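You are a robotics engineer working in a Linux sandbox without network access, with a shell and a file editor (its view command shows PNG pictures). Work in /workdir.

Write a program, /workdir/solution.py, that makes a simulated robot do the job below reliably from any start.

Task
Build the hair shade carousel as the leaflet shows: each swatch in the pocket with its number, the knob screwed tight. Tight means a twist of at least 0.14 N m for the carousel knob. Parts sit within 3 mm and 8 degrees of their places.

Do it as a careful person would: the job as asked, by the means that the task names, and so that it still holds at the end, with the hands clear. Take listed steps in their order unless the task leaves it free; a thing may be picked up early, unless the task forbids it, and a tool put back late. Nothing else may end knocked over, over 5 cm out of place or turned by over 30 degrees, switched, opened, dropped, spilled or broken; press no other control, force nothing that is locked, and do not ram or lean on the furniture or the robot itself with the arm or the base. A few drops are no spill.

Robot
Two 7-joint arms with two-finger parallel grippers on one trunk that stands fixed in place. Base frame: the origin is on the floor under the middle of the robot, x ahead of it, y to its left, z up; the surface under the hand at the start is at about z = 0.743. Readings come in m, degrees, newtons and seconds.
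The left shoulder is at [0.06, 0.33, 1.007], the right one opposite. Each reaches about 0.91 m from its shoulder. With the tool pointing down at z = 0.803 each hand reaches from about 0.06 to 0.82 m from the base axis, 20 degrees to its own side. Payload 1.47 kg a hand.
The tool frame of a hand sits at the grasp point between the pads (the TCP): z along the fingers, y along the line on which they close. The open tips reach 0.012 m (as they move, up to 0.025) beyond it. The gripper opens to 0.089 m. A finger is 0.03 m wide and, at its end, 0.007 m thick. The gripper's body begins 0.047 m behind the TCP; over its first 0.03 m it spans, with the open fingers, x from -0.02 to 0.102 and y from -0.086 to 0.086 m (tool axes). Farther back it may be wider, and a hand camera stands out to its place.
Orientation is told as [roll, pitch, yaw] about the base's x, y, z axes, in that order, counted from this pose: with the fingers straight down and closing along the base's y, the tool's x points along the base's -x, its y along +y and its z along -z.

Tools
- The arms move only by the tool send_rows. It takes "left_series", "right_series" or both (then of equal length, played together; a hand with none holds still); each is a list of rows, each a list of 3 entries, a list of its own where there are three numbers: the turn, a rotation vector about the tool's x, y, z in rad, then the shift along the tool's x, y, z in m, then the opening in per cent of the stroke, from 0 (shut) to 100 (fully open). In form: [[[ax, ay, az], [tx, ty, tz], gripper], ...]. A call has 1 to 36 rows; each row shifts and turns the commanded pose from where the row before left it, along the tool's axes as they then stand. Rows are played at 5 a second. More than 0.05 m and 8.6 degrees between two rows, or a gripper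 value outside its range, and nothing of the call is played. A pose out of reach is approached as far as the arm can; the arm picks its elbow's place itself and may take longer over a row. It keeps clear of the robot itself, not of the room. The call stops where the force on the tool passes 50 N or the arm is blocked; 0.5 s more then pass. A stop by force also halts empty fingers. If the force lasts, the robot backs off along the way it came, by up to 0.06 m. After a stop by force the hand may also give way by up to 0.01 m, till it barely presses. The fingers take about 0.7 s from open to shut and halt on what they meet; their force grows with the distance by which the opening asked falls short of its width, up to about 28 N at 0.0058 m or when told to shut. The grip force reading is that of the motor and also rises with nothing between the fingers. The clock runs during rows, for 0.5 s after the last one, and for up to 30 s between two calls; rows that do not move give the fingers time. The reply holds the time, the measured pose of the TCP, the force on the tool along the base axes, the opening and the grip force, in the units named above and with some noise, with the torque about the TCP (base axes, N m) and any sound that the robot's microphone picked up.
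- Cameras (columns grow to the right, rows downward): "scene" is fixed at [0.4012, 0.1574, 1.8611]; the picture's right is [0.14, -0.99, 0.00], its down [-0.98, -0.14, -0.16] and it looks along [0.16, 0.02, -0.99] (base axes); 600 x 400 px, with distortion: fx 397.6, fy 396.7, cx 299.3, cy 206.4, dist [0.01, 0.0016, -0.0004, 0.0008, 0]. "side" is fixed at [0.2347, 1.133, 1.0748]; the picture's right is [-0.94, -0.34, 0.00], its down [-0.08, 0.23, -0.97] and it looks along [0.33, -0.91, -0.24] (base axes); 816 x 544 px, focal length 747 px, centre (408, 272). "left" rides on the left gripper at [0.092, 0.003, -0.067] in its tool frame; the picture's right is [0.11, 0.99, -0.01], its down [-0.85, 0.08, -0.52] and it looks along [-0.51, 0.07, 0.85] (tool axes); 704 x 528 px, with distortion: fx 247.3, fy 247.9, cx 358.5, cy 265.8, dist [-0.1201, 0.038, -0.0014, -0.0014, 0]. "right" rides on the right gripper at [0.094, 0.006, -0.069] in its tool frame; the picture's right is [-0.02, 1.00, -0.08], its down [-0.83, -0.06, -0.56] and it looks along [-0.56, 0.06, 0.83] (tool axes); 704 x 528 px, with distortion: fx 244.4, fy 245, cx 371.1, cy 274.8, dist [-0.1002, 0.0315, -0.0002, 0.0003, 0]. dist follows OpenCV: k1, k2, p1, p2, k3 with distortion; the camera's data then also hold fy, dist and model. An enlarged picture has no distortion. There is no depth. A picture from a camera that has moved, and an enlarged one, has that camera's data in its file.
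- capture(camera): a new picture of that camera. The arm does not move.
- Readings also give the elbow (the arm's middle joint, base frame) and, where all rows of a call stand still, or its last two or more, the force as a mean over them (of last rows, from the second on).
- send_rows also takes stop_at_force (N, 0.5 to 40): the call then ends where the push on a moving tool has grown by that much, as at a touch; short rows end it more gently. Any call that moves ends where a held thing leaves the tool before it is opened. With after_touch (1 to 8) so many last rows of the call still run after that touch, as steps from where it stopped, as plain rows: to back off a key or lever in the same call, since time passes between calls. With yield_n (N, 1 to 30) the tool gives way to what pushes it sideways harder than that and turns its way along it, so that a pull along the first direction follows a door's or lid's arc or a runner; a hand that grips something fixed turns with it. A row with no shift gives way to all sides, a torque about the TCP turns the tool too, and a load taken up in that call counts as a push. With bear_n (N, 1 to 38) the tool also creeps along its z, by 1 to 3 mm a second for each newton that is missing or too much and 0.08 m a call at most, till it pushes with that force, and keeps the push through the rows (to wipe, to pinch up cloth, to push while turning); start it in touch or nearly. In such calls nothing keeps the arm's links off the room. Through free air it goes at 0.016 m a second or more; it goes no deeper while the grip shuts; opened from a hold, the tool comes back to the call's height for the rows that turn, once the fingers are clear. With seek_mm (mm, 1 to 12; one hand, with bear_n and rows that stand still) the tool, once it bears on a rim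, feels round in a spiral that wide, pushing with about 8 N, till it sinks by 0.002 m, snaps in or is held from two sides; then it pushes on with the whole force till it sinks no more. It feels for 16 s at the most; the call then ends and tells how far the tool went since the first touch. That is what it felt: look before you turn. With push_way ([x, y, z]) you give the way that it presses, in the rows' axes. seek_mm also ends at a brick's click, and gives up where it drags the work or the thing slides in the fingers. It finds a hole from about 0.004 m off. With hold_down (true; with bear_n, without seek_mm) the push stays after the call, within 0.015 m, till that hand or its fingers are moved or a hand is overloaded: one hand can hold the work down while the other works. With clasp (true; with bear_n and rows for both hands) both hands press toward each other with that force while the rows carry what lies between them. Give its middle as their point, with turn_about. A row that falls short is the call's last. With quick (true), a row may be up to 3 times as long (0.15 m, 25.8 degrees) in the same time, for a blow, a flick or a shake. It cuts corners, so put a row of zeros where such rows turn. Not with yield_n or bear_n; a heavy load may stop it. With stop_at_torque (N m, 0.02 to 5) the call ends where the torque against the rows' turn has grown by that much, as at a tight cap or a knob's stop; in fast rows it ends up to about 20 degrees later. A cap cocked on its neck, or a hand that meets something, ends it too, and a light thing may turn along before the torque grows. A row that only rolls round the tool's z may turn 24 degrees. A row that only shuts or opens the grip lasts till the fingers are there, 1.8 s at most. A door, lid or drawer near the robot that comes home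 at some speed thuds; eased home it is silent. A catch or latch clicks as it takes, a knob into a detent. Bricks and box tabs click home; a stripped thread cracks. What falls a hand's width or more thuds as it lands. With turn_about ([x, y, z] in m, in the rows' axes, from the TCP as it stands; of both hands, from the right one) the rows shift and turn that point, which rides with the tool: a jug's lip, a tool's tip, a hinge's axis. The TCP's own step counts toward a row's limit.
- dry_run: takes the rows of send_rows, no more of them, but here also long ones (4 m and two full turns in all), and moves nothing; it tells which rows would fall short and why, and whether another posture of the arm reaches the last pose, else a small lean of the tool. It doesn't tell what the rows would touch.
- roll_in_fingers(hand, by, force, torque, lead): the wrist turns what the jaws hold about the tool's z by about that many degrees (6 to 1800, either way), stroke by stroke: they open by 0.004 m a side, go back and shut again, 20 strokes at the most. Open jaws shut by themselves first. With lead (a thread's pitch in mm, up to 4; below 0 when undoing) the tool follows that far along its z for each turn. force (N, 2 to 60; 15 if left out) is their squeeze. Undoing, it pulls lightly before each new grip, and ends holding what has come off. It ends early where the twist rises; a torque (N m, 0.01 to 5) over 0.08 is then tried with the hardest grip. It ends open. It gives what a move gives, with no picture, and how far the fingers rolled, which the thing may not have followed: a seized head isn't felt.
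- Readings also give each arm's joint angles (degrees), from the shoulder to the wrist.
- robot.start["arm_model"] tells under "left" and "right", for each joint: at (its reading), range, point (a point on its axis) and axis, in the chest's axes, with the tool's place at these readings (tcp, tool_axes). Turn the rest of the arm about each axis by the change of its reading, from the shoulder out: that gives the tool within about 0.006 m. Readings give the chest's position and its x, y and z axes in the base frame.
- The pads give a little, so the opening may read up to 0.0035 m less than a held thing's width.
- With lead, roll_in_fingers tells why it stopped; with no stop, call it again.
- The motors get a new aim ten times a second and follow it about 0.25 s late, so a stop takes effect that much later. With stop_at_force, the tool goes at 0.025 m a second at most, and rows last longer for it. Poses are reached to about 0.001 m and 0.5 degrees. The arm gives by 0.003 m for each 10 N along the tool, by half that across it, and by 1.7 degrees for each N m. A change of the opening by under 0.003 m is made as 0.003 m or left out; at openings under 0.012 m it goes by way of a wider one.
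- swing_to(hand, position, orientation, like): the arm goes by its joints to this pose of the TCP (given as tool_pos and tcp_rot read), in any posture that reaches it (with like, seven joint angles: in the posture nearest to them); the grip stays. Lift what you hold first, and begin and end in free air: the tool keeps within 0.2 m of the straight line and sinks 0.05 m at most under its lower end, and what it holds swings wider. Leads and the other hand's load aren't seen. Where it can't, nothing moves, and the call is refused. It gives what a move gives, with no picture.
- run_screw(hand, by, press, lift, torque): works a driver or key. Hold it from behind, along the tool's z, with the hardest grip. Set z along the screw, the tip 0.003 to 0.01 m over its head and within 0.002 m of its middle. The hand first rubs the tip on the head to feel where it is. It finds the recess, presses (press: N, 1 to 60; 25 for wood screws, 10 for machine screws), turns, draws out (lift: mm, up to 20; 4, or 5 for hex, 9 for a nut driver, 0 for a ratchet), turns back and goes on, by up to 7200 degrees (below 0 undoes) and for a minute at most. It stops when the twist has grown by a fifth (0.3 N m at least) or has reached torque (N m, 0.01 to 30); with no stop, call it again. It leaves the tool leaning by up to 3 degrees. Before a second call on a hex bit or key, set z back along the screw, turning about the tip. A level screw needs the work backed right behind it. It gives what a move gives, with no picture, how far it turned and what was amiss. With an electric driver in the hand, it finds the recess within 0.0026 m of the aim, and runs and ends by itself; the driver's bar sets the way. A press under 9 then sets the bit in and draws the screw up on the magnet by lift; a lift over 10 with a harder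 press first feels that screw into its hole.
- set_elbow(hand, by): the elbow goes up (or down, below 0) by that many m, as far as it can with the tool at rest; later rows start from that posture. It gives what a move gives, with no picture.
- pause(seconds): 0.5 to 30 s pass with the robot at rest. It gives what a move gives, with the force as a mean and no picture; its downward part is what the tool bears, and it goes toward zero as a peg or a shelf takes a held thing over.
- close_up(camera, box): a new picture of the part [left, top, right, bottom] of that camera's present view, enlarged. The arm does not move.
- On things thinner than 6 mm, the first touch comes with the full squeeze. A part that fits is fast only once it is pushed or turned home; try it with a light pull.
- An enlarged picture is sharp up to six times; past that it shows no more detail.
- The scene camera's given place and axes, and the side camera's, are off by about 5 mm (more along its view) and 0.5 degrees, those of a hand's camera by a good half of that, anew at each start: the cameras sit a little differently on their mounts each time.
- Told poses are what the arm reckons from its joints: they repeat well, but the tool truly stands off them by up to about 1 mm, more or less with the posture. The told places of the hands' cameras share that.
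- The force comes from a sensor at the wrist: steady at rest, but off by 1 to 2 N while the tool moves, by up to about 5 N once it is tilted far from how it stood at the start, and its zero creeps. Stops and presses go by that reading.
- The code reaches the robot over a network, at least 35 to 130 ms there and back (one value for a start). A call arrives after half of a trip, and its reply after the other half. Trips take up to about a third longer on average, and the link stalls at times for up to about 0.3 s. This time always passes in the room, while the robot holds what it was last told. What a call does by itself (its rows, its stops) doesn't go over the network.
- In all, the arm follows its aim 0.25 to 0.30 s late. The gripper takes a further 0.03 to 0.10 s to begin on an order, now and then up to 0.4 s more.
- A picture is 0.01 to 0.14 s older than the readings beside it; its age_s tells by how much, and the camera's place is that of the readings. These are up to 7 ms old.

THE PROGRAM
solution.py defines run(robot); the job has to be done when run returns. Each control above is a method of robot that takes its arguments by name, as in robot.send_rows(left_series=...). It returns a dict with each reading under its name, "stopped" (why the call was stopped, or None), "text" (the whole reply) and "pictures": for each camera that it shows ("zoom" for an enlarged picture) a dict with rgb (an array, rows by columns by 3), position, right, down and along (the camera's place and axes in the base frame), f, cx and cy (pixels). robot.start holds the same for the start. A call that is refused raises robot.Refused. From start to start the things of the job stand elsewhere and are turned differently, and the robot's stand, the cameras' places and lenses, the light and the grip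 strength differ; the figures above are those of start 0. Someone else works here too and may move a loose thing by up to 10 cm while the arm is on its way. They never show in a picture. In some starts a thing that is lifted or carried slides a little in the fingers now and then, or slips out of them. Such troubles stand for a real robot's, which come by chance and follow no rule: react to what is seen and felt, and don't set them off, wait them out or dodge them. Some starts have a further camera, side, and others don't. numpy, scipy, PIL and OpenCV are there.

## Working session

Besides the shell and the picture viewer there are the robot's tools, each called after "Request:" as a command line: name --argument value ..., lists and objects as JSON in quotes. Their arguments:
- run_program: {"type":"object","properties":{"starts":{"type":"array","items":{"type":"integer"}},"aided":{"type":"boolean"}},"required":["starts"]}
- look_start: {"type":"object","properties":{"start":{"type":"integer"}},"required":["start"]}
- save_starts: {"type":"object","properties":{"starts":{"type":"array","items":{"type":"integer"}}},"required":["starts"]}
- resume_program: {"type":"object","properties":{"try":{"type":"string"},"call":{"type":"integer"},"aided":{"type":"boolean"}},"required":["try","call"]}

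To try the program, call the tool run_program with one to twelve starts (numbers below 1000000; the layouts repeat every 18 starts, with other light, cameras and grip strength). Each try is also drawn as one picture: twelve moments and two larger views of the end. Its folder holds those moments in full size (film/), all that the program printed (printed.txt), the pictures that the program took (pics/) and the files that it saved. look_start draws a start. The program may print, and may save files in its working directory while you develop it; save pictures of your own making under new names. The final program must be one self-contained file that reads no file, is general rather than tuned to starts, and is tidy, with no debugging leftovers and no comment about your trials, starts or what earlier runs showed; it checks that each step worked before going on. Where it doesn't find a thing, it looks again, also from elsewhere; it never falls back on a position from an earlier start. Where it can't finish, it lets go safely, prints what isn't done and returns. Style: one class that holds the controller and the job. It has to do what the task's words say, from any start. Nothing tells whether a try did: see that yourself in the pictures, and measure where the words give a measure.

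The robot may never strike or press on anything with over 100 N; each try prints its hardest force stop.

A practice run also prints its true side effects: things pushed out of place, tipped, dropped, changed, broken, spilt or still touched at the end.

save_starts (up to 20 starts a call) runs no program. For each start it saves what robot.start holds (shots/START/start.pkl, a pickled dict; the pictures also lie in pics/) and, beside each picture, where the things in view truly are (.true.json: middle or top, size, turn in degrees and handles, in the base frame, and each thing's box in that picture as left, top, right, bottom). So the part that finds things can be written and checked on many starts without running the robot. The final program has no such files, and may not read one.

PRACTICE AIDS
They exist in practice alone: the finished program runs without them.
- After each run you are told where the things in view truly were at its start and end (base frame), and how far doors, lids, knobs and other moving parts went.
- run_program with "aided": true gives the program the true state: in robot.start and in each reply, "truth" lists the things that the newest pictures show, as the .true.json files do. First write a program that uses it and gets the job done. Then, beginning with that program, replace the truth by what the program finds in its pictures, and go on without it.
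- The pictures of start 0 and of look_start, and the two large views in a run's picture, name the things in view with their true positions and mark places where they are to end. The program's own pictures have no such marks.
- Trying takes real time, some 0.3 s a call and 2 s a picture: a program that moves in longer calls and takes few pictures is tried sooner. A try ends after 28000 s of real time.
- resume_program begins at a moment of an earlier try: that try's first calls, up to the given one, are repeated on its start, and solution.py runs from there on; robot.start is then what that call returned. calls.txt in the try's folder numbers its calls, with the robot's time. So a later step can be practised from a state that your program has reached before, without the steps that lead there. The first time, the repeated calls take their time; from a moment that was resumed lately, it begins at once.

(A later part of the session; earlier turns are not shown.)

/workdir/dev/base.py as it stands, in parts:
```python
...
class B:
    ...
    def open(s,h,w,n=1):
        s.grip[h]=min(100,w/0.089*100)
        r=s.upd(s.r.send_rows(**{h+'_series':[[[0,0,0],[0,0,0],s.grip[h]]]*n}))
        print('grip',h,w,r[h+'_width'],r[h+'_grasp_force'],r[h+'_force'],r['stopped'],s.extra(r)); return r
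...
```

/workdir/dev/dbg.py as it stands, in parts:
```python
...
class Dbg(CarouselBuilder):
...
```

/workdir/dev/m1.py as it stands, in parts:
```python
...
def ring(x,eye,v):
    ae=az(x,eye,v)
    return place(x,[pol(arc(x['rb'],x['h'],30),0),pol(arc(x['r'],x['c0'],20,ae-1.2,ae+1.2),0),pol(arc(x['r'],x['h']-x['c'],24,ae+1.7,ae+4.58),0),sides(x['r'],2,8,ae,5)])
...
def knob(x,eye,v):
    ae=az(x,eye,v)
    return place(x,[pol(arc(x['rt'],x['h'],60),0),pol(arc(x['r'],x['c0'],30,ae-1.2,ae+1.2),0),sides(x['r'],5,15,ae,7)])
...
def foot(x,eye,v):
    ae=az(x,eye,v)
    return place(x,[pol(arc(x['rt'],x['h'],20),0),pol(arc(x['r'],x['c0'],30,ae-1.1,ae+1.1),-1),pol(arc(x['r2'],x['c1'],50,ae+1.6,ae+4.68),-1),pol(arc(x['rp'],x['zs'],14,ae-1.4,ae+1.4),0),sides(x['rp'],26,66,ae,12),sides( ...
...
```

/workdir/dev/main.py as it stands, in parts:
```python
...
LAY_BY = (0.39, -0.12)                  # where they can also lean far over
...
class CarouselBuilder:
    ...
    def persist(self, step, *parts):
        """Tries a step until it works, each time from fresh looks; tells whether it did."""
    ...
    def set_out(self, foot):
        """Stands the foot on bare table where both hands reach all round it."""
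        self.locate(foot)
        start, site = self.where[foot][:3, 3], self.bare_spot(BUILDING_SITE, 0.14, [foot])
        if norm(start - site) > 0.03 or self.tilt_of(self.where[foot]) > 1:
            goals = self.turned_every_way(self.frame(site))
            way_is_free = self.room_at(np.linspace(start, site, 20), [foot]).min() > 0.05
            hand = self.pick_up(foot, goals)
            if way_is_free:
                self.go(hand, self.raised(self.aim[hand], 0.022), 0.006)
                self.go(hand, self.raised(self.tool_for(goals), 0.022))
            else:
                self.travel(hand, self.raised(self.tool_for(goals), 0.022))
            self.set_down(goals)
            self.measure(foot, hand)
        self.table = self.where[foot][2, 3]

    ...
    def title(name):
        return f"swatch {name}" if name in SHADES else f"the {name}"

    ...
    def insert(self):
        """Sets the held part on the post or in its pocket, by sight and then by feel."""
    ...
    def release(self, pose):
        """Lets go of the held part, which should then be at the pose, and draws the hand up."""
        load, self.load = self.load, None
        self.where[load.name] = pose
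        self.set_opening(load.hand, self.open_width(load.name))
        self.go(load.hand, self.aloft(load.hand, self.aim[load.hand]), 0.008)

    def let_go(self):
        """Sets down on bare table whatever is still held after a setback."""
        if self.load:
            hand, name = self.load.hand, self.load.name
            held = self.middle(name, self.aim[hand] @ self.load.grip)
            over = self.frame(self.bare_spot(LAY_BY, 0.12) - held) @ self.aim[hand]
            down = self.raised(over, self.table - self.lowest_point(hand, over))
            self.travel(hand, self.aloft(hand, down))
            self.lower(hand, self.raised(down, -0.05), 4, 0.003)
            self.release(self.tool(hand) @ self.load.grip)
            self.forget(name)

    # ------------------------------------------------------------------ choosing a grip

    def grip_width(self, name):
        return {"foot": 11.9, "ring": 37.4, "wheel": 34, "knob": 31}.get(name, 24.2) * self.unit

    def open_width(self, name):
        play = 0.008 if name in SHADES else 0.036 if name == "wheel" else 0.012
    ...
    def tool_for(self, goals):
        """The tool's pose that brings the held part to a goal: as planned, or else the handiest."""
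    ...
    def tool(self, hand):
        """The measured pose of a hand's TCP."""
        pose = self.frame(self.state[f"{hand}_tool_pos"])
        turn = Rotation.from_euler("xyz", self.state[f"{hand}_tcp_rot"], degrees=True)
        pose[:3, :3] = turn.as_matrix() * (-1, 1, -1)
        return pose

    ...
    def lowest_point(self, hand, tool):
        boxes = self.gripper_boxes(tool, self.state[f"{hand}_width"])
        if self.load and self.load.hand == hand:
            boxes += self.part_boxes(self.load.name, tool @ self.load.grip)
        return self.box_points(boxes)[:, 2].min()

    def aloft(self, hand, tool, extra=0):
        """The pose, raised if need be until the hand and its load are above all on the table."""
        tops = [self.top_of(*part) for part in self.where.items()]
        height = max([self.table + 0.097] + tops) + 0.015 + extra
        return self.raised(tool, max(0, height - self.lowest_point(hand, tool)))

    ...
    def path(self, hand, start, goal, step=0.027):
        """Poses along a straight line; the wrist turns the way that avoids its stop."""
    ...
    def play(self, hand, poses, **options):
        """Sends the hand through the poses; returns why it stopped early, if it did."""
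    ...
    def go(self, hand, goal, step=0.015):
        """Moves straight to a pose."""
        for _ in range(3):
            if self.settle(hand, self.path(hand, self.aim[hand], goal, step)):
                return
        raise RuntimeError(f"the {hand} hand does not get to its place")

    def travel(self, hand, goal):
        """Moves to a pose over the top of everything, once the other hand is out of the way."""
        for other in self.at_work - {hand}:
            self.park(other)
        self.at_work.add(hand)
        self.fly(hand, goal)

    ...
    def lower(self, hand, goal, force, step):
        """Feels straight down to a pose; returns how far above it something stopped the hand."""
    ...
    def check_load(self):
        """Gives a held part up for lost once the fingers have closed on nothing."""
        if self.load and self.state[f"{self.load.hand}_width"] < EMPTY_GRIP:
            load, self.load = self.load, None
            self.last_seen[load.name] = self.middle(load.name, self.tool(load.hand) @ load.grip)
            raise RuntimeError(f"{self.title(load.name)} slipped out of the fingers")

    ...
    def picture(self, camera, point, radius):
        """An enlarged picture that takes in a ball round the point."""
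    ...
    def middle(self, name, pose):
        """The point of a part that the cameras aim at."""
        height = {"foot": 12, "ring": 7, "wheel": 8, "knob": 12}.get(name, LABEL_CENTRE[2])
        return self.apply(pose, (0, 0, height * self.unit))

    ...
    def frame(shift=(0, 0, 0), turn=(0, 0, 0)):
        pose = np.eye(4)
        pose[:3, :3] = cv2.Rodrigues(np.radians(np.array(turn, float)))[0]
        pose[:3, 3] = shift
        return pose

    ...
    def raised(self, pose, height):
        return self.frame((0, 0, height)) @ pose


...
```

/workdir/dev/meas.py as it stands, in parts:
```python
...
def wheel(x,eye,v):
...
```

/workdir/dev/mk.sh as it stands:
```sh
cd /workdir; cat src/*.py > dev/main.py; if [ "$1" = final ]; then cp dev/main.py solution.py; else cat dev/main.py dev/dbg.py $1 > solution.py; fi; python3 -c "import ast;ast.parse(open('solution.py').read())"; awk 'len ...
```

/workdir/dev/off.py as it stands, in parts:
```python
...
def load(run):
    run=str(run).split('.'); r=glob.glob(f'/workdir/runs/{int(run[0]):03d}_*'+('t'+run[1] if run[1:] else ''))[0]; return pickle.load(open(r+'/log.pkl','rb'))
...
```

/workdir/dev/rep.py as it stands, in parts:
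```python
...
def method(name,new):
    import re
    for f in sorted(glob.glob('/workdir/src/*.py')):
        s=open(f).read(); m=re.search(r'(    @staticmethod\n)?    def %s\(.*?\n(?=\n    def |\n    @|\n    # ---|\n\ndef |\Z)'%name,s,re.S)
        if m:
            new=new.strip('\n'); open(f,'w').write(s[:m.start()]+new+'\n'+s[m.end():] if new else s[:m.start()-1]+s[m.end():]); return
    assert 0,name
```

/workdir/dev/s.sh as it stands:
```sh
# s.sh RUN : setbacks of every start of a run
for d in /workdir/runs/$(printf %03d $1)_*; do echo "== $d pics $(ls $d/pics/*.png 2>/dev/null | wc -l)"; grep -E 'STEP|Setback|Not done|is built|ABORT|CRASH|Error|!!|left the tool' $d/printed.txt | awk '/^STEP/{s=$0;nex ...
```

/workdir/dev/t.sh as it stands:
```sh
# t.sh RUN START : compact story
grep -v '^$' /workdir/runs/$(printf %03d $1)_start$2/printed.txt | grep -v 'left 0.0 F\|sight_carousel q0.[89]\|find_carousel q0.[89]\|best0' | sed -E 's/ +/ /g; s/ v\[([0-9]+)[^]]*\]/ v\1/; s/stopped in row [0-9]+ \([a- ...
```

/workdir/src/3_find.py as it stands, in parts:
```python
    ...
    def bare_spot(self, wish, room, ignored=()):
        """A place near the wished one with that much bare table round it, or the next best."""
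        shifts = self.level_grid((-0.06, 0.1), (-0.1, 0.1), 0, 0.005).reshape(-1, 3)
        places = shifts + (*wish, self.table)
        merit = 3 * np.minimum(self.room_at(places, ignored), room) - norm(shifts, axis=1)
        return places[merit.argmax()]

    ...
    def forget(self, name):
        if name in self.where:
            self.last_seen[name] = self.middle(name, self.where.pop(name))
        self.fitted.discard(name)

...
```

```bash
cd /workdir; cat > dev/judge.py <<'E'
import sys,numpy as np
# start | foot xyz | ring xyz | wheel xyz yaw | 8 x (x y z yaw) | knob xyz   (mm, degrees)
for line in sys.stdin:
    v=np.array(line.replace('|',' ').split(),float); s,foot,ring,wheel,yaw,sw,knob=int(v[0]),v[1:4],v[4:7],v[7:10],v[10],v[11:43].reshape(8,4),v[43:]
    r=np.linalg.norm(sw[:,:2]-wheel[:2],axis=1).mean(); k=r/62; a=yaw+270+45*np.arange(8)
    e=np.linalg.norm(sw[:,:2]-wheel[:2]-r*np.c_[np.cos(np.radians(a)),np.sin(np.radians(a))],axis=1).max()
    t=abs((sw[:,3]-a)%180-90).max(); z=lambda p,h:p-foot[2]-(h-40.3)*k
    print(s,f"swatch xy {e:.1f} z {abs(z(sw[:,2],81.2)).max():.1f} turn {t:.0f} | off post {max(np.linalg.norm(p[:2]-foot[:2]) for p in(ring,wheel,knob)):.1f} | z ring {z(ring[2],29.15):.1f} wheel {z(wheel[2],51):.1f} knob {z(knob[2],80.4):.1f}")
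E
python3 dev/judge.py <<'E'
132|450 120 776|450 121 765|450 120 787 63|506 91 818 63 510 139 818 -72 479 176 818 153 430 180 818 -162 393 149 818 63 389 101 818 108 421 64 818 -27 469 60 818 -162|450 120 817
133|450 120 782|450 121 770|450 120 793 107|513 140 825 -73 481 178 825 -28 431 183 825 -163 392 151 825 62 388 101 825 107 420 62 825 -28 470 58 825 17 508 90 825 -118|450 120 824
134|390 175 785|390 175 774|390 175 795 -162|371 232 824 18 337 202 824 63 333 156 824 -72 363 121 824 -27 409 118 824 -162 444 148 824 63 447 193 824 108 417 228 824 -26|390 175 823
135|447 124 778|447 124 766|447 124 789 83|513 116 821 83 499 164 821 128 456 189 821 -7 407 176 821 -142 382 132 821 83 395 83 821 -52 439 58 821 173 488 71 821 -142|447 124 820
136|448 127 782|448 127 771|449 127 792 -1|448 69 819 -1 489 86 819 -136 506 126 819 89 490 167 819 -46 449 184 819 179 408 168 819 -136 391 127 819 89 408 87 819 -46|448 127 819
137|443 122 777|443 122 766|443 122 787 106|501 138 817 -74 472 174 817 150 426 180 817 16 389 152 817 61 384 106 817 -74 413 69 817 151 459 63 817 -164 496 92 817 -120|443 122 816
138|419 151 788|419 150 776|419 150 800 -111|357 173 831 69 360 123 831 -66 396 89 831 159 446 91 831 24 480 127 831 69 479 177 831 -66 442 211 831 -21 392 210 831 -156|419 151 830
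139|414 161 775|414 161 763|414 161 787 104|478 176 818 -76 448 217 818 -31 399 225 818 -166 358 194 818 59 351 144 818 -76 381 104 818 -31 430 97 818 -166 471 127 818 59|414 161 818
140|450 120 787|450 119 775|450 119 798 -44|406 74 829 -44 451 56 829 1 496 75 829 46 514 120 829 91 494 165 829 136 449 183 829 -180 405 164 829 -134 386 119 829 -89|450 120 828
141|449 111 784|449 111 773|449 110 795 -44|407 67 824 -44 450 50 824 -179 493 68 824 46 510 111 824 -90 492 153 824 -44 449 171 824 -179 406 153 824 46 389 109 824 91|449 111 823
142|448 121 788|449 122 776|448 121 798 -74|389 104 828 -74 419 67 828 -29 466 62 828 16 503 91 828 -119 507 138 828 106 478 175 828 151 431 180 828 -164 394 150 828 61|448 121 827
143|450 119 789|450 119 777|449 118 800 -89|384 117 832 -89 404 71 832 136 451 53 832 -179 497 73 832 46 515 120 832 -89 495 166 832 136 448 184 832 -180 402 164 832 -134|450 119 831
E
ls runs/044_start141 runs/044_start141/film; ls runs/044_start141/pics | grep png | sed -n 10,30p | tr '\n' ' '; python3 -c "
import cv2;print(cv2.imread('runs/044_start141/film.png').shape)"; sed -n 1,4p runs/044_start142/calls.txt | cut -c1-220
```

```text
132 swatch xy 1.0 z 0.3 turn 0 | off post 1.0 | z ring 0.4 wheel 0.1 knob 0.1
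133 swatch xy 1.1 z 0.2 turn 0 | off post 1.0 | z ring -0.2 wheel -0.3 knob -0.4
134 swatch xy 0.6 z 0.6 turn 1 | off post 0.0 | z ring -0.2 wheel -0.3 knob -0.8
135 swatch xy 1.1 z 0.6 turn 0 | off post 0.0 | z ring -0.1 wheel -0.4 knob -0.7
136 swatch xy 1.1 z 0.9 turn 0 | off post 1.0 | z ring -0.7 wheel 0.1 knob -0.2
137 swatch xy 1.2 z 0.1 turn 1 | off post 0.0 | z ring -0.1 wheel -0.5 knob -0.3
138 swatch xy 1.1 z 0.1 turn 0 | off post 1.0 | z ring -0.2 wheel 0.7 knob -0.3
139 swatch xy 1.3 z 0.3 turn 0 | off post 0.0 | z ring -0.2 wheel 0.7 knob 0.5
140 swatch xy 1.2 z 0.0 turn 1 | off post 1.0 | z ring -0.6 wheel 0.0 knob -0.1
141 swatch xy 1.1 z 0.0 turn 1 | off post 1.0 | z ring -0.1 wheel 0.5 knob -0.2
142 swatch xy 1.1 z 0.6 turn 0 | off post 1.4 | z ring -0.9 wheel -0.6 knob -0.8
143 swatch xy 1.1 z 0.3 turn 1 | off post 1.4 | z ring -0.2 wheel -0.3 knob -0.5
runs/044_start141:
calls.txt
film
film.png
pics
printed.txt
solution.py

runs/044_start141/film:
00_0s.png
01_61s.png
02_110s.png
03_151s.png
04_215s.png
05_289s.png
06_411s.png
07_522s.png
08_741s.png
09_925s.png
10_1199s.png
11_1298s.png
019_zoom.png 021_zoom.png 024_zoom.png 026_zoom.png 029_zoom.png 032_zoom.png 034_zoom.png 037_zoom.png 043_zoom.png 053_zoom.png 063_zoom.png 065_zoom.png 068_zoom.png 074_zoom.png 084_zoom.png 092_zoom.png 095_zoom.png 097_zoom.png 100_zoom.png 102_zoom.png 104_zoom.png (1000, 1280, 3)
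1 7.6 s send_rows
2 15.1 s send_rows
3 15.1 s close_up
4 49.7 s send_rows
```

View /workdir/runs/044_start142/film.png

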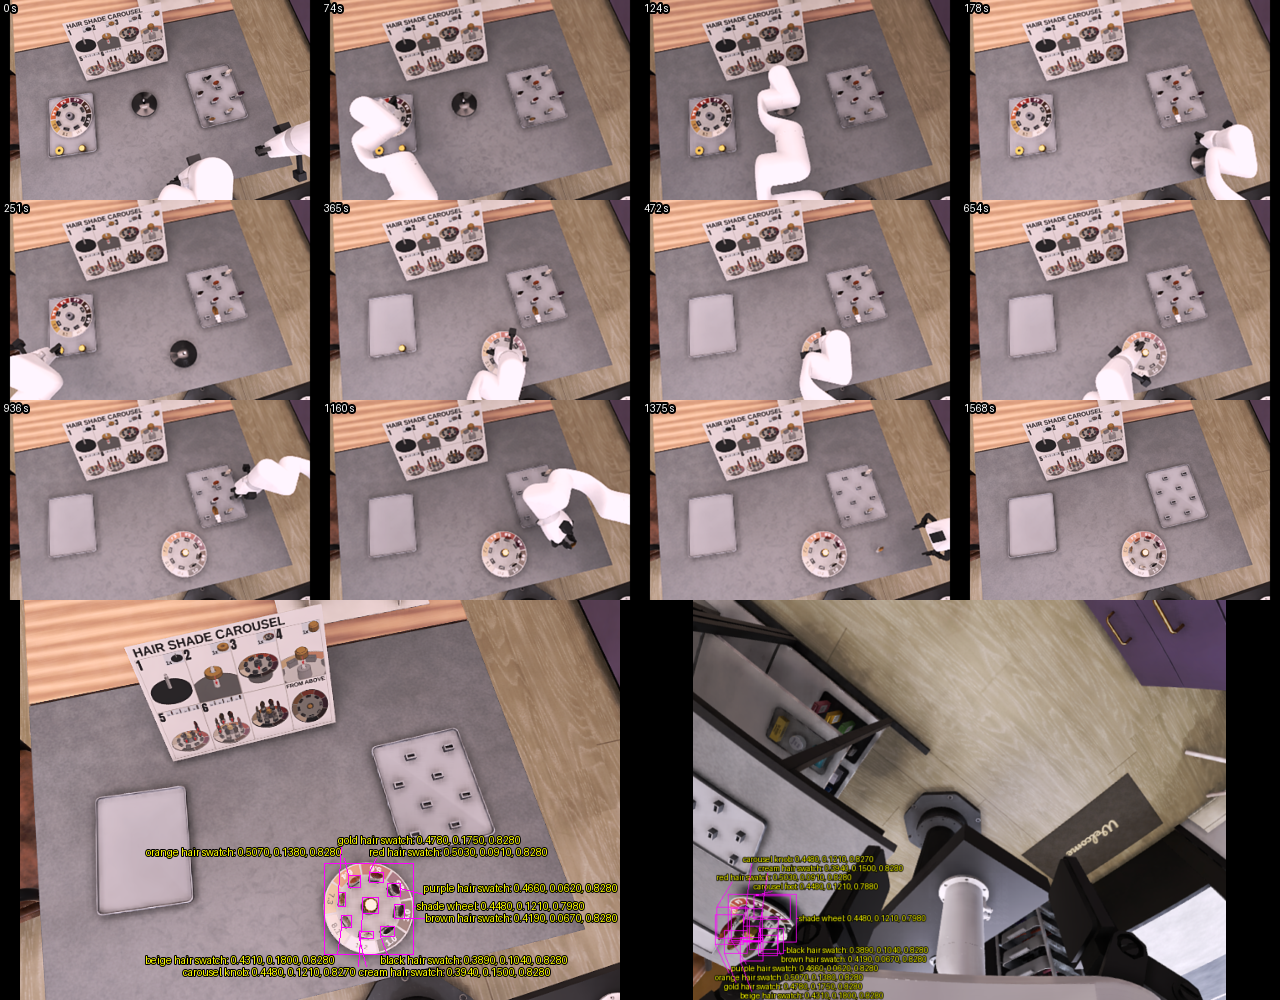

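```bash
cd /workdir; cat > dev/x_foot.py <<'E'
def _go(b):
    b.persist(b.size_up,'wheel'); b.persist(b.set_out,'foot'); b.persist(b.clear_hands); b.picture('scene',np.array([.56,.15,b.table]),0.7)
E
sh dev/mk.sh dev/x_foot.py
```

```text
1777 dev/main.py
```

Request:
run_program --starts '[141,142]' --aided true

```text
start 141: the program ran to its end; ended at 193 s after 65 calls; force stops 0; side effects: none; picture: runs/045_start141/film.png
truly, at the start (base frame, m): carousel foot middle [0.654, 0.055, 0.784], turned 1.0 degrees; bearing ring middle [0.582, 0.398, 0.754], turned -11.0 degrees; shade wheel middle [0.702, 0.318, 0.766], turned -18.0 degrees; black hair swatch middle [0.512, -0.296, 0.789], turned -104.0 degrees; brown hair swatch middle [0.543, -0.169, 0.789], turned 56.0 degrees; purple hair swatch middle [0.584, -0.246, 0.789], turned 59.0 degrees; red hair swatch middle [0.556, -0.336, 0.789], turned -125.0 degrees; orange hair swatch middle [0.691, -0.354, 0.789], turned -108.0 degrees; gold hair swatch middle [0.7, -0.295, 0.789], turned 63.0 degrees; beige hair swatch middle [0.628, -0.334, 0.789], turned -120.0 degrees; cream hair swatch middle [0.668, -0.19, 0.789], turned 67.0 degrees; carousel knob middle [0.535, 0.311, 0.76], turned -144.0 degrees; swatch tray middle [0.624, -0.28, 0.754], turned -107.0 degrees
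truly, at the end (base frame, m): carousel foot middle [0.45, 0.111, 0.784], turned 0.0 degrees; bearing ring middle [0.582, 0.398, 0.754], turned -11.0 degrees; shade wheel middle [0.702, 0.318, 0.766], turned -18.0 degrees; black hair swatch middle [0.512, -0.296, 0.789], turned -104.0 degrees; brown hair swatch middle [0.543, -0.169, 0.789], turned 56.0 degrees; purple hair swatch middle [0.584, -0.246, 0.789], turned 59.0 degrees; red hair swatch middle [0.556, -0.336, 0.789], turned -125.0 degrees; orange hair swatch middle [0.691, -0.354, 0.789], turned -108.0 degrees; gold hair swatch middle [0.7, -0.295, 0.789], turned 63.0 degrees; beige hair swatch middle [0.628, -0.334, 0.789], turned -120.0 degrees; cream hair swatch middle [0.668, -0.19, 0.789], turned 67.0 degrees; carousel knob middle [0.535, 0.311, 0.76], turned -144.0 degrees

start 142: the program ran to its end; ended at 204 s after 74 calls; force stops 1, the hardest at 50 N; side effects: none; picture: runs/045_start142/film.png
truly, at the start (base frame, m): carousel foot middle [0.726, 0.228, 0.788], turned -100.0 degrees; bearing ring middle [0.622, 0.656, 0.757], turned 65.0 degrees; shade wheel middle [0.764, 0.577, 0.769], turned -29.0 degrees; black hair swatch middle [0.75, -0.099, 0.793], turned -79.0 degrees; brown hair swatch middle [0.688, -0.036, 0.793], turned -91.0 degrees; purple hair swatch middle [0.634, -0.216, 0.793], turned -107.0 degrees; red hair swatch middle [0.64, -0.093, 0.793], turned -92.0 degrees; orange hair swatch middle [0.715, -0.122, 0.793], turned 77.0 degrees; gold hair swatch middle [0.556, -0.045, 0.793], turned 78.0 degrees; beige hair swatch middle [0.573, -0.14, 0.793], turned 88.0 degrees; cream hair swatch middle [0.753, -0.202, 0.793], turned 84.0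 degrees; carousel knob middle [0.602, 0.553, 0.763], turned -67.0 degrees; swatch tray middle [0.673, -0.119, 0.757], turned -92.0 degrees
truly, at the end (base frame, m): carousel foot middle [0.45, 0.121, 0.788], turned -73.0 degrees; bearing ring middle [0.622, 0.656, 0.757], turned 65.0 degrees; shade wheel middle [0.764, 0.577, 0.769], turned -29.0 degrees; black hair swatch middle [0.75, -0.099, 0.793], turned -79.0 degrees; brown hair swatch middle [0.688, -0.036, 0.793], turned -91.0 degrees; purple hair swatch middle [0.634, -0.216, 0.793], turned -107.0 degrees; red hair swatch middle [0.64, -0.093, 0.793], turned -92.0 degrees; orange hair swatch middle [0.715, -0.122, 0.793], turned 77.0 degrees; gold hair swatch middle [0.556, -0.045, 0.793], turned 78.0 degrees; beige hair swatch middle [0.573, -0.14, 0.793], turned 88.0 degrees; cream hair swatch middle [0.753, -0.202, 0.793], turned 84.0 degrees; carousel knob middle [0.602, 0.553, 0.763], turned -67.0 degrees
```

```bash
cd /workdir; cp dev/final_a.py solution.py; for s in 141 142; do echo == $s; sh dev/t.sh 45 $s 170 | sed -n '/STEP set_out/,$p'; done; python3 - <<'E'
import pickle
C=pickle.load(open('/workdir/runs/045_start142/calls.pkl','rb'))
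for n,c,a,r in C:
    if 27<=n<=48 and c!='close_up': print(n,list(a.values()),r['left_tool_pos'],r['left_tcp_rot'],r['left_width'],r['left_force'],[round(x) for x in r['left_joint angles']],'STOP' if r['stopped'] else '')
E
```

```text
== 141
STEP set_out foot call 19 t 83.2 cpu 42
 fit foot v11 best1 q0.87 [654.5 53.3 745. ] tilt 0.3 ERR [ 0.3 -1.6 0.6] ttilt 0
 plan foot left spin 0 lean 0 [ 0. 0. 57.4]
 fit foot v13 look_again q0.18 [640.1 43.7 745.4] tilt 0.1 ERR [-6.9 62.6 1.1] ttilt 0
Setback: the foot is not where it was expected
 fit foot v15 best1 q0.92 [647.7 -20.5 745.3] tilt 0.2 ERR [ 0.5 -1.4 0.9] ttilt 0
 plan foot left spin 0 lean 0 [ 0. 0. 57.4]
 fit foot v17 look_again q0.92 [647.6 -20. 745.7] tilt 0.2 ERR [ 0.7 -1. 1.4] ttilt 0
 fit foot v18 sight_load q0.91 [450.5 109.5 768.1] tilt 0.1 ERR [ 0.4 -1.5 1.8] ttilt 0
 lower 56 left 21.3 F [0.3, -0.3, -9.2] w 0.0115
 fit foot v19 best1 q0.78 [450.5 110.3 745. ] tilt 0.4 ERR [ 0.2 -0.5 0.7] ttilt 0
STEP clear_hands call 63 t 183.9 cpu 53
== 142
STEP set_out foot call 17 t 75.2 cpu 42
 fit foot v10 best1 q0.88 [726.6 227. 748.3] tilt 0.5 ERR [ 0.6 -0.6 0.3] ttilt 0
 plan foot left spin 0 lean 0 [ 0. 0. 57.7]
 fit foot v12 look_again q0.97 [727.2 226.6 748. ] tilt 0.1 ERR [ 1.2 -1.4 -0. ] ttilt 0
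 stop 37  the force on the tool passed its limit at 50 N (the readings
Setback: the left arm was  the force on the tool passed its limit at 50 N (the readings are from after the stop); the commanded pose is now the measured one
 lower 39 left 84.2 F [0.6, 0.0, -9.6] w 0.0076
 plan foot left spin 0 lean 0 [ 0. 0. 57.7]
 fit foot v16 look_again q0.93 [ 402.8 -121.8 748.1] tilt 0.1 ERR [-0.2 -1.8 0.1] ttilt 0
 fit foot v17 sight_load q0.93 [449.9 119. 769.3] tilt 0.3 ERR [ 0.8 -1.7 0.3] ttilt 0
 lower 65 left 20.4 F [0.2, 0.3, -8.9] w 0.0118
 fit foot v18 best1 q0.94 [449.7 120.3 747.9] tilt 1.1 ERR [-0.9 -0.2 -0.1] ttilt 0
STEP clear_hands call 72 t 195.8 cpu 51
27 [23] [0.7261, 0.2269, 0.8778] [0.0, -0.1, 170.9] 0.0699 [0.0, 0.2, 0.0] [13, 47, -7, 63, 5, 70, -3] 
28 [3, 6] [0.7267, 0.2268, 0.8636] [0.0, -0.1, 171.2] 0.0699 [0.1, 0.4, 0.1] [13, 48, -7, 64, 5, 69, -2] 
29 [4] [0.7268, 0.2267, 0.8606] [0.0, -0.1, 171.4] 0.0699 [0.2, 0.3, 0.1] [13, 48, -7, 64, 5, 68, -2] 
31 [1] [0.7268, 0.2267, 0.8606] [0.0, -0.1, 171.4] 0.0232 [0.0, 0.2, 0.1] [13, 48, -7, 64, 5, 68, -2] 
32 [4] [0.7276, 0.2266, 0.8574] [0.0, -0.1, 171.4] 0.0232 [0.0, 0.4, 0.0] [13, 48, -7, 64, 5, 68, -2] 
33 [18, 5] [0.7274, 0.2265, 0.8048] [0.0, -0.1, 171.4] 0.0232 [-0.1, 0.1, 0.0] [13, 52, -6, 67, 6, 62, -2] 
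34 [1] [0.7275, 0.227, 0.8051] [-0.1, -0.1, 171.4] 0.0122 [0.1, 1.3, 0.5] [13, 52, -6, 67, 6, 62, -2] 
35 [2] [0.7275, 0.227, 0.8051] [-0.1, -0.1, 171.4] 0.0122 [0.3, 2.2, 0.6] [13, 52, -6, 67, 6, 62, -2] 
36 [7] [0.7272, 0.2269, 0.8267] [0.0, -0.2, 171.4] 0.0122 [0.1, 0.3, -10.6] [13, 50, -6, 66, 5, 64, -2] 
37 [23] [0.6685, 0.206, 0.8406] [-0.5, 2.1, 164.2] 0.0076 [-4.0, -0.3, -4.0] [16, 35, -5, 90, 3, 53, -6] STOP
38 [26] [0.3968, -0.1192, 0.9166] [-0.7, 2.2, 164.5] 0.0076 [0.0, 0.3, -10.4] [47, 19, 8, 101, -5, 59, 42] 
39 [36, 4] [0.3951, -0.119, 0.841] [-0.6, 2.3, 164.5] 0.0076 [0.6, 0.0, -9.6] [47, 25, 8, 106, -7, 48, 43] STOP
40 [1] [0.395, -0.1204, 0.8412] [-0.6, 2.3, 164.5] 0.0239 [0.0, 0.3, 0.2] [47, 25, 8, 106, -7, 48, 43] 
41 [11] [0.3948, -0.1202, 0.904] [-0.6, 2.3, 164.5] 0.0239 [0.1, 0.1, 0.1] [46, 20, 9, 102, -6, 57, 42] 
42 [4] [0.3936, -0.1197, 0.9053] [-0.6, 2.3, 164.0] 0.0239 [0.1, 0.2, 0.1] [46, 20, 9, 103, -6, 57, 42] 
43 [11] [0.3535, -0.0559, 0.976] [-0.1, 11.9, 127.0] 0.0239 [0.1, 0.2, 0.2] [41, -6, 11, 125, 2, 48, -1] 
44 [1] [0.3529, -0.0558, 0.9759] [-0.1, 11.9, 126.5] 0.0889 [-0.1, 0.3, 0.0] [41, -6, 11, 125, 2, 48, -2] 
46 [7] [0.3583, -0.0592, 0.8958] [-0.1, 11.8, 127.1] 0.0889 [-0.1, 0.1, 0.1] [41, 2, 12, 131, -1, 35, 0] 
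48 [22] [0.4349, -0.0607, 0.8996] [-25.1, -4.4, 3.2] 0.0889 [-0.3, 0.3, 0.1] [25, 8, 19, 128, 27, 26, -157] 
```

```bash
cd /workdir; python3 - <<'E'
import sys; sys.path.insert(0,'dev'); from rep import *
rep("""                self.go(hand, self.raised(self.tool_for(goals), 0.022))
""","""                self.glide(hand, self.raised(self.tool_for(goals), 0.022))
""")
rep('''    def travel(self, hand, goal):
''','''    def glide(self, hand, goal):
        """Moves straight to a pose, slowly and ready to stop, as a load near the table needs."""
        stopped = self.play(hand, self.path(hand, self.aim[hand], goal, 0.01), stop_at_force=7)
        self.check_load()
        if stopped:
            raise RuntimeError(f"{self.title(self.load.name)} touched something on its way")
        self.go(hand, goal)

    def travel(self, hand, goal):
''')
method('let_go','''    def let_go(self):
        """Sets down whatever is still held after a setback.

        What hangs low goes straight down. Anything else is taken to bare table, extra high
        because it may have slid in the fingers.
        """
        if self.load:
            hand, name = self.load.hand, self.load.name
            if self.lowest_point(hand, self.aim[hand]) > self.table + 0.03:
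                high = self.aloft(hand, self.aim[hand], 0.04)
                shift = self.bare_spot(LAY_BY, 0.12) - self.middle(name, high @ self.load.grip)
                self.travel(hand, high)
                self.travel(hand, self.frame((*shift[:2], 0)) @ high)
            depth = self.lowest_point(hand, self.aim[hand]) - self.table + 0.05
            self.lower(hand, self.raised(self.aim[hand], -depth), 4, 0.003)
            self.release(self.tool(hand) @ self.load.grip)
            self.forget(name)
''')
E
cat > dev/x_foot2.py <<'E'
_ONCE={'foot','ring','wheel','knob','3.0'}
_sl=Dbg.sight_load
def _f(s):
    if s.load.name in _ONCE: _ONCE.discard(s.load.name); raise RuntimeError('FORCED shift '+s.load.name)
    _sl(s)
Dbg.sight_load=_f
E
sh dev/mk.sh dev/x_foot2.py
```

```text
1791 dev/main.py
```

Request:
run_program --starts '[141,142]' --aided true

```text
start 141: the program ran to its end; ended at 1514 s after 573 calls; force stops 0; side effects: none; picture: runs/046_start141/film.png
truly, at the start (base frame, m): carousel foot middle [0.654, 0.055, 0.784], turned 1.0 degrees; bearing ring middle [0.582, 0.398, 0.754], turned -11.0 degrees; shade wheel middle [0.702, 0.318, 0.766], turned -18.0 degrees; black hair swatch middle [0.512, -0.296, 0.789], turned -104.0 degrees; brown hair swatch middle [0.543, -0.169, 0.789], turned 56.0 degrees; purple hair swatch middle [0.584, -0.246, 0.789], turned 59.0 degrees; red hair swatch middle [0.556, -0.336, 0.789], turned -125.0 degrees; orange hair swatch middle [0.691, -0.354, 0.789], turned -108.0 degrees; gold hair swatch middle [0.7, -0.295, 0.789], turned 63.0 degrees; beige hair swatch middle [0.628, -0.334, 0.789], turned -120.0 degrees; cream hair swatch middle [0.668, -0.19, 0.789], turned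 67.0 degrees; carousel knob middle [0.535, 0.311, 0.76], turned -144.0 degrees; swatch tray middle [0.624, -0.28, 0.754], turned -107.0 degrees
truly, at the end (base frame, m): carousel foot middle [0.448, 0.113, 0.784], turned 1.0 degrees; bearing ring middle [0.448, 0.112, 0.773], turned -11.0 degrees; shade wheel middle [0.448, 0.112, 0.795], turned -16.0 degrees; black hair swatch middle [0.431, 0.054, 0.824], turned -16.0 degrees; brown hair swatch middle [0.477, 0.059, 0.824], turned -151.0 degrees; purple hair swatch middle [0.506, 0.096, 0.824], turned 74.0 degrees; red hair swatch middle [0.501, 0.142, 0.824], turned -61.0 degrees; orange hair swatch middle [0.465, 0.17, 0.824], turned -16.0 degrees; gold hair swatch middle [0.419, 0.165, 0.824], turned -151.0 degrees; beige hair swatch middle [0.39, 0.129, 0.824], turned -106.0 degrees; cream hair swatch middle [0.395, 0.083, 0.824], turned 119.0 degrees; carousel knob middle [0.448, 0.113, 0.823], turned 180.0 degrees

start 142: the program ran to its end; ended at 1580 s after 591 calls; force stops 0; side effects: none; picture: runs/046_start142/film.png
truly, at the start (base frame, m): carousel foot middle [0.726, 0.228, 0.788], turned -100.0 degrees; bearing ring middle [0.622, 0.656, 0.757], turned 65.0 degrees; shade wheel middle [0.764, 0.577, 0.769], turned -29.0 degrees; black hair swatch middle [0.75, -0.099, 0.793], turned -79.0 degrees; brown hair swatch middle [0.688, -0.036, 0.793], turned -91.0 degrees; purple hair swatch middle [0.634, -0.216, 0.793], turned -107.0 degrees; red hair swatch middle [0.64, -0.093, 0.793], turned -92.0 degrees; orange hair swatch middle [0.715, -0.122, 0.793], turned 77.0 degrees; gold hair swatch middle [0.556, -0.045, 0.793], turned 78.0 degrees; beige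 hair swatch middle [0.573, -0.14, 0.793], turned 88.0 degrees; cream hair swatch middle [0.753, -0.202, 0.793], turned 84.0 degrees; carousel knob middle [0.602, 0.553, 0.763], turned -67.0 degrees; swatch tray middle [0.673, -0.119, 0.757], turned -92.0 degrees
truly, at the end (base frame, m): carousel foot middle [0.451, 0.121, 0.788], turned -130.0 degrees; bearing ring middle [0.451, 0.121, 0.776], turned 34.0 degrees; shade wheel middle [0.451, 0.121, 0.798], turned -47.0 degrees; black hair swatch middle [0.406, 0.079, 0.828], turned -47.0 degrees; brown hair swatch middle [0.448, 0.059, 0.828], turned 178.0 degrees; purple hair swatch middle [0.492, 0.075, 0.828], turned -137.0 degrees; red hair swatch middle [0.512, 0.118, 0.828], turned -92.0 degrees; orange hair swatch middle [0.496, 0.162, 0.828], turned 133.0 degrees; gold hair swatch middle [0.453, 0.182, 0.828], turned 178.0 degrees; beige hair swatch middle [0.409, 0.166, 0.828], turned -137.0 degrees; cream hair swatch middle [0.389, 0.124, 0.828], turned 88.0 degrees; carousel knob middle [0.451, 0.121, 0.827], turned -98.0 degrees
```

```bash
cd /workdir; sh dev/s.sh 46 90 | grep -v STEP; sh dev/t.sh 46 142 100 | sed -n '/STEP set_out/,/STEP install/p'; sh dev/mk.sh final; awk 'length>100' solution.py; grep -c 'Dbg\|FORCED' solution.py; cp solution.py dev/final_b.py; cp -r src dev/src_v10; md5sum solution.py
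```

```text
== /workdir/runs/046_start141 pics 132
Setback: FORCED shift foot
Setback: FORCED shift ring
Setback: FORCED shift wheel
  stop 154 stopped in row 5 (left hand): the held thing left the tool; the commanded pose 
Setback: the wheel slipped out of the fingers
Setback: FORCED shift knob
Setback: FORCED shift 3.0
The carousel is built; the knob bore a twist of 0.24 N m.
== /workdir/runs/046_start142 pics 144
Setback: FORCED shift foot
Setback: FORCED shift ring
Setback: FORCED shift wheel
Setback: the wheel is not where it was expected
Setback: FORCED shift knob
Setback: FORCED shift 3.0
  !! 372 heard thud
  stop 372 stopped in row 11 (right hand): the held thing left the tool; the commanded pos
Setback: swatch 3.0 slipped out of the fingers
The carousel is built; the knob bore a twist of 0.25 N m.
STEP set_out foot call 17 t 75.4 cpu 43
 plan foot left spin 0 lean 0 [ 0. 0. 57.6]
 fit foot v12 look_again q0.96 [727. 226.3 747.4] tilt 0.1 ERR [ 1.1 -1.8 -0.7] ttilt 0
Setback: FORCED shift foot
 lower 39 left 50.3 F [-0.9, 0.5, -7.9] w 0.0122
 fit foot v14 best1 q0.91 [451.1 120.5 747.9] tilt 0.7 ERR [ 0.5 -0.4 -0.2] ttilt 0
STEP install ring call 48 t 151.5 cpu 51
1791 dev/main.py
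0
8147b7e7b1aa5cc750aca565331f1439  solution.py
```

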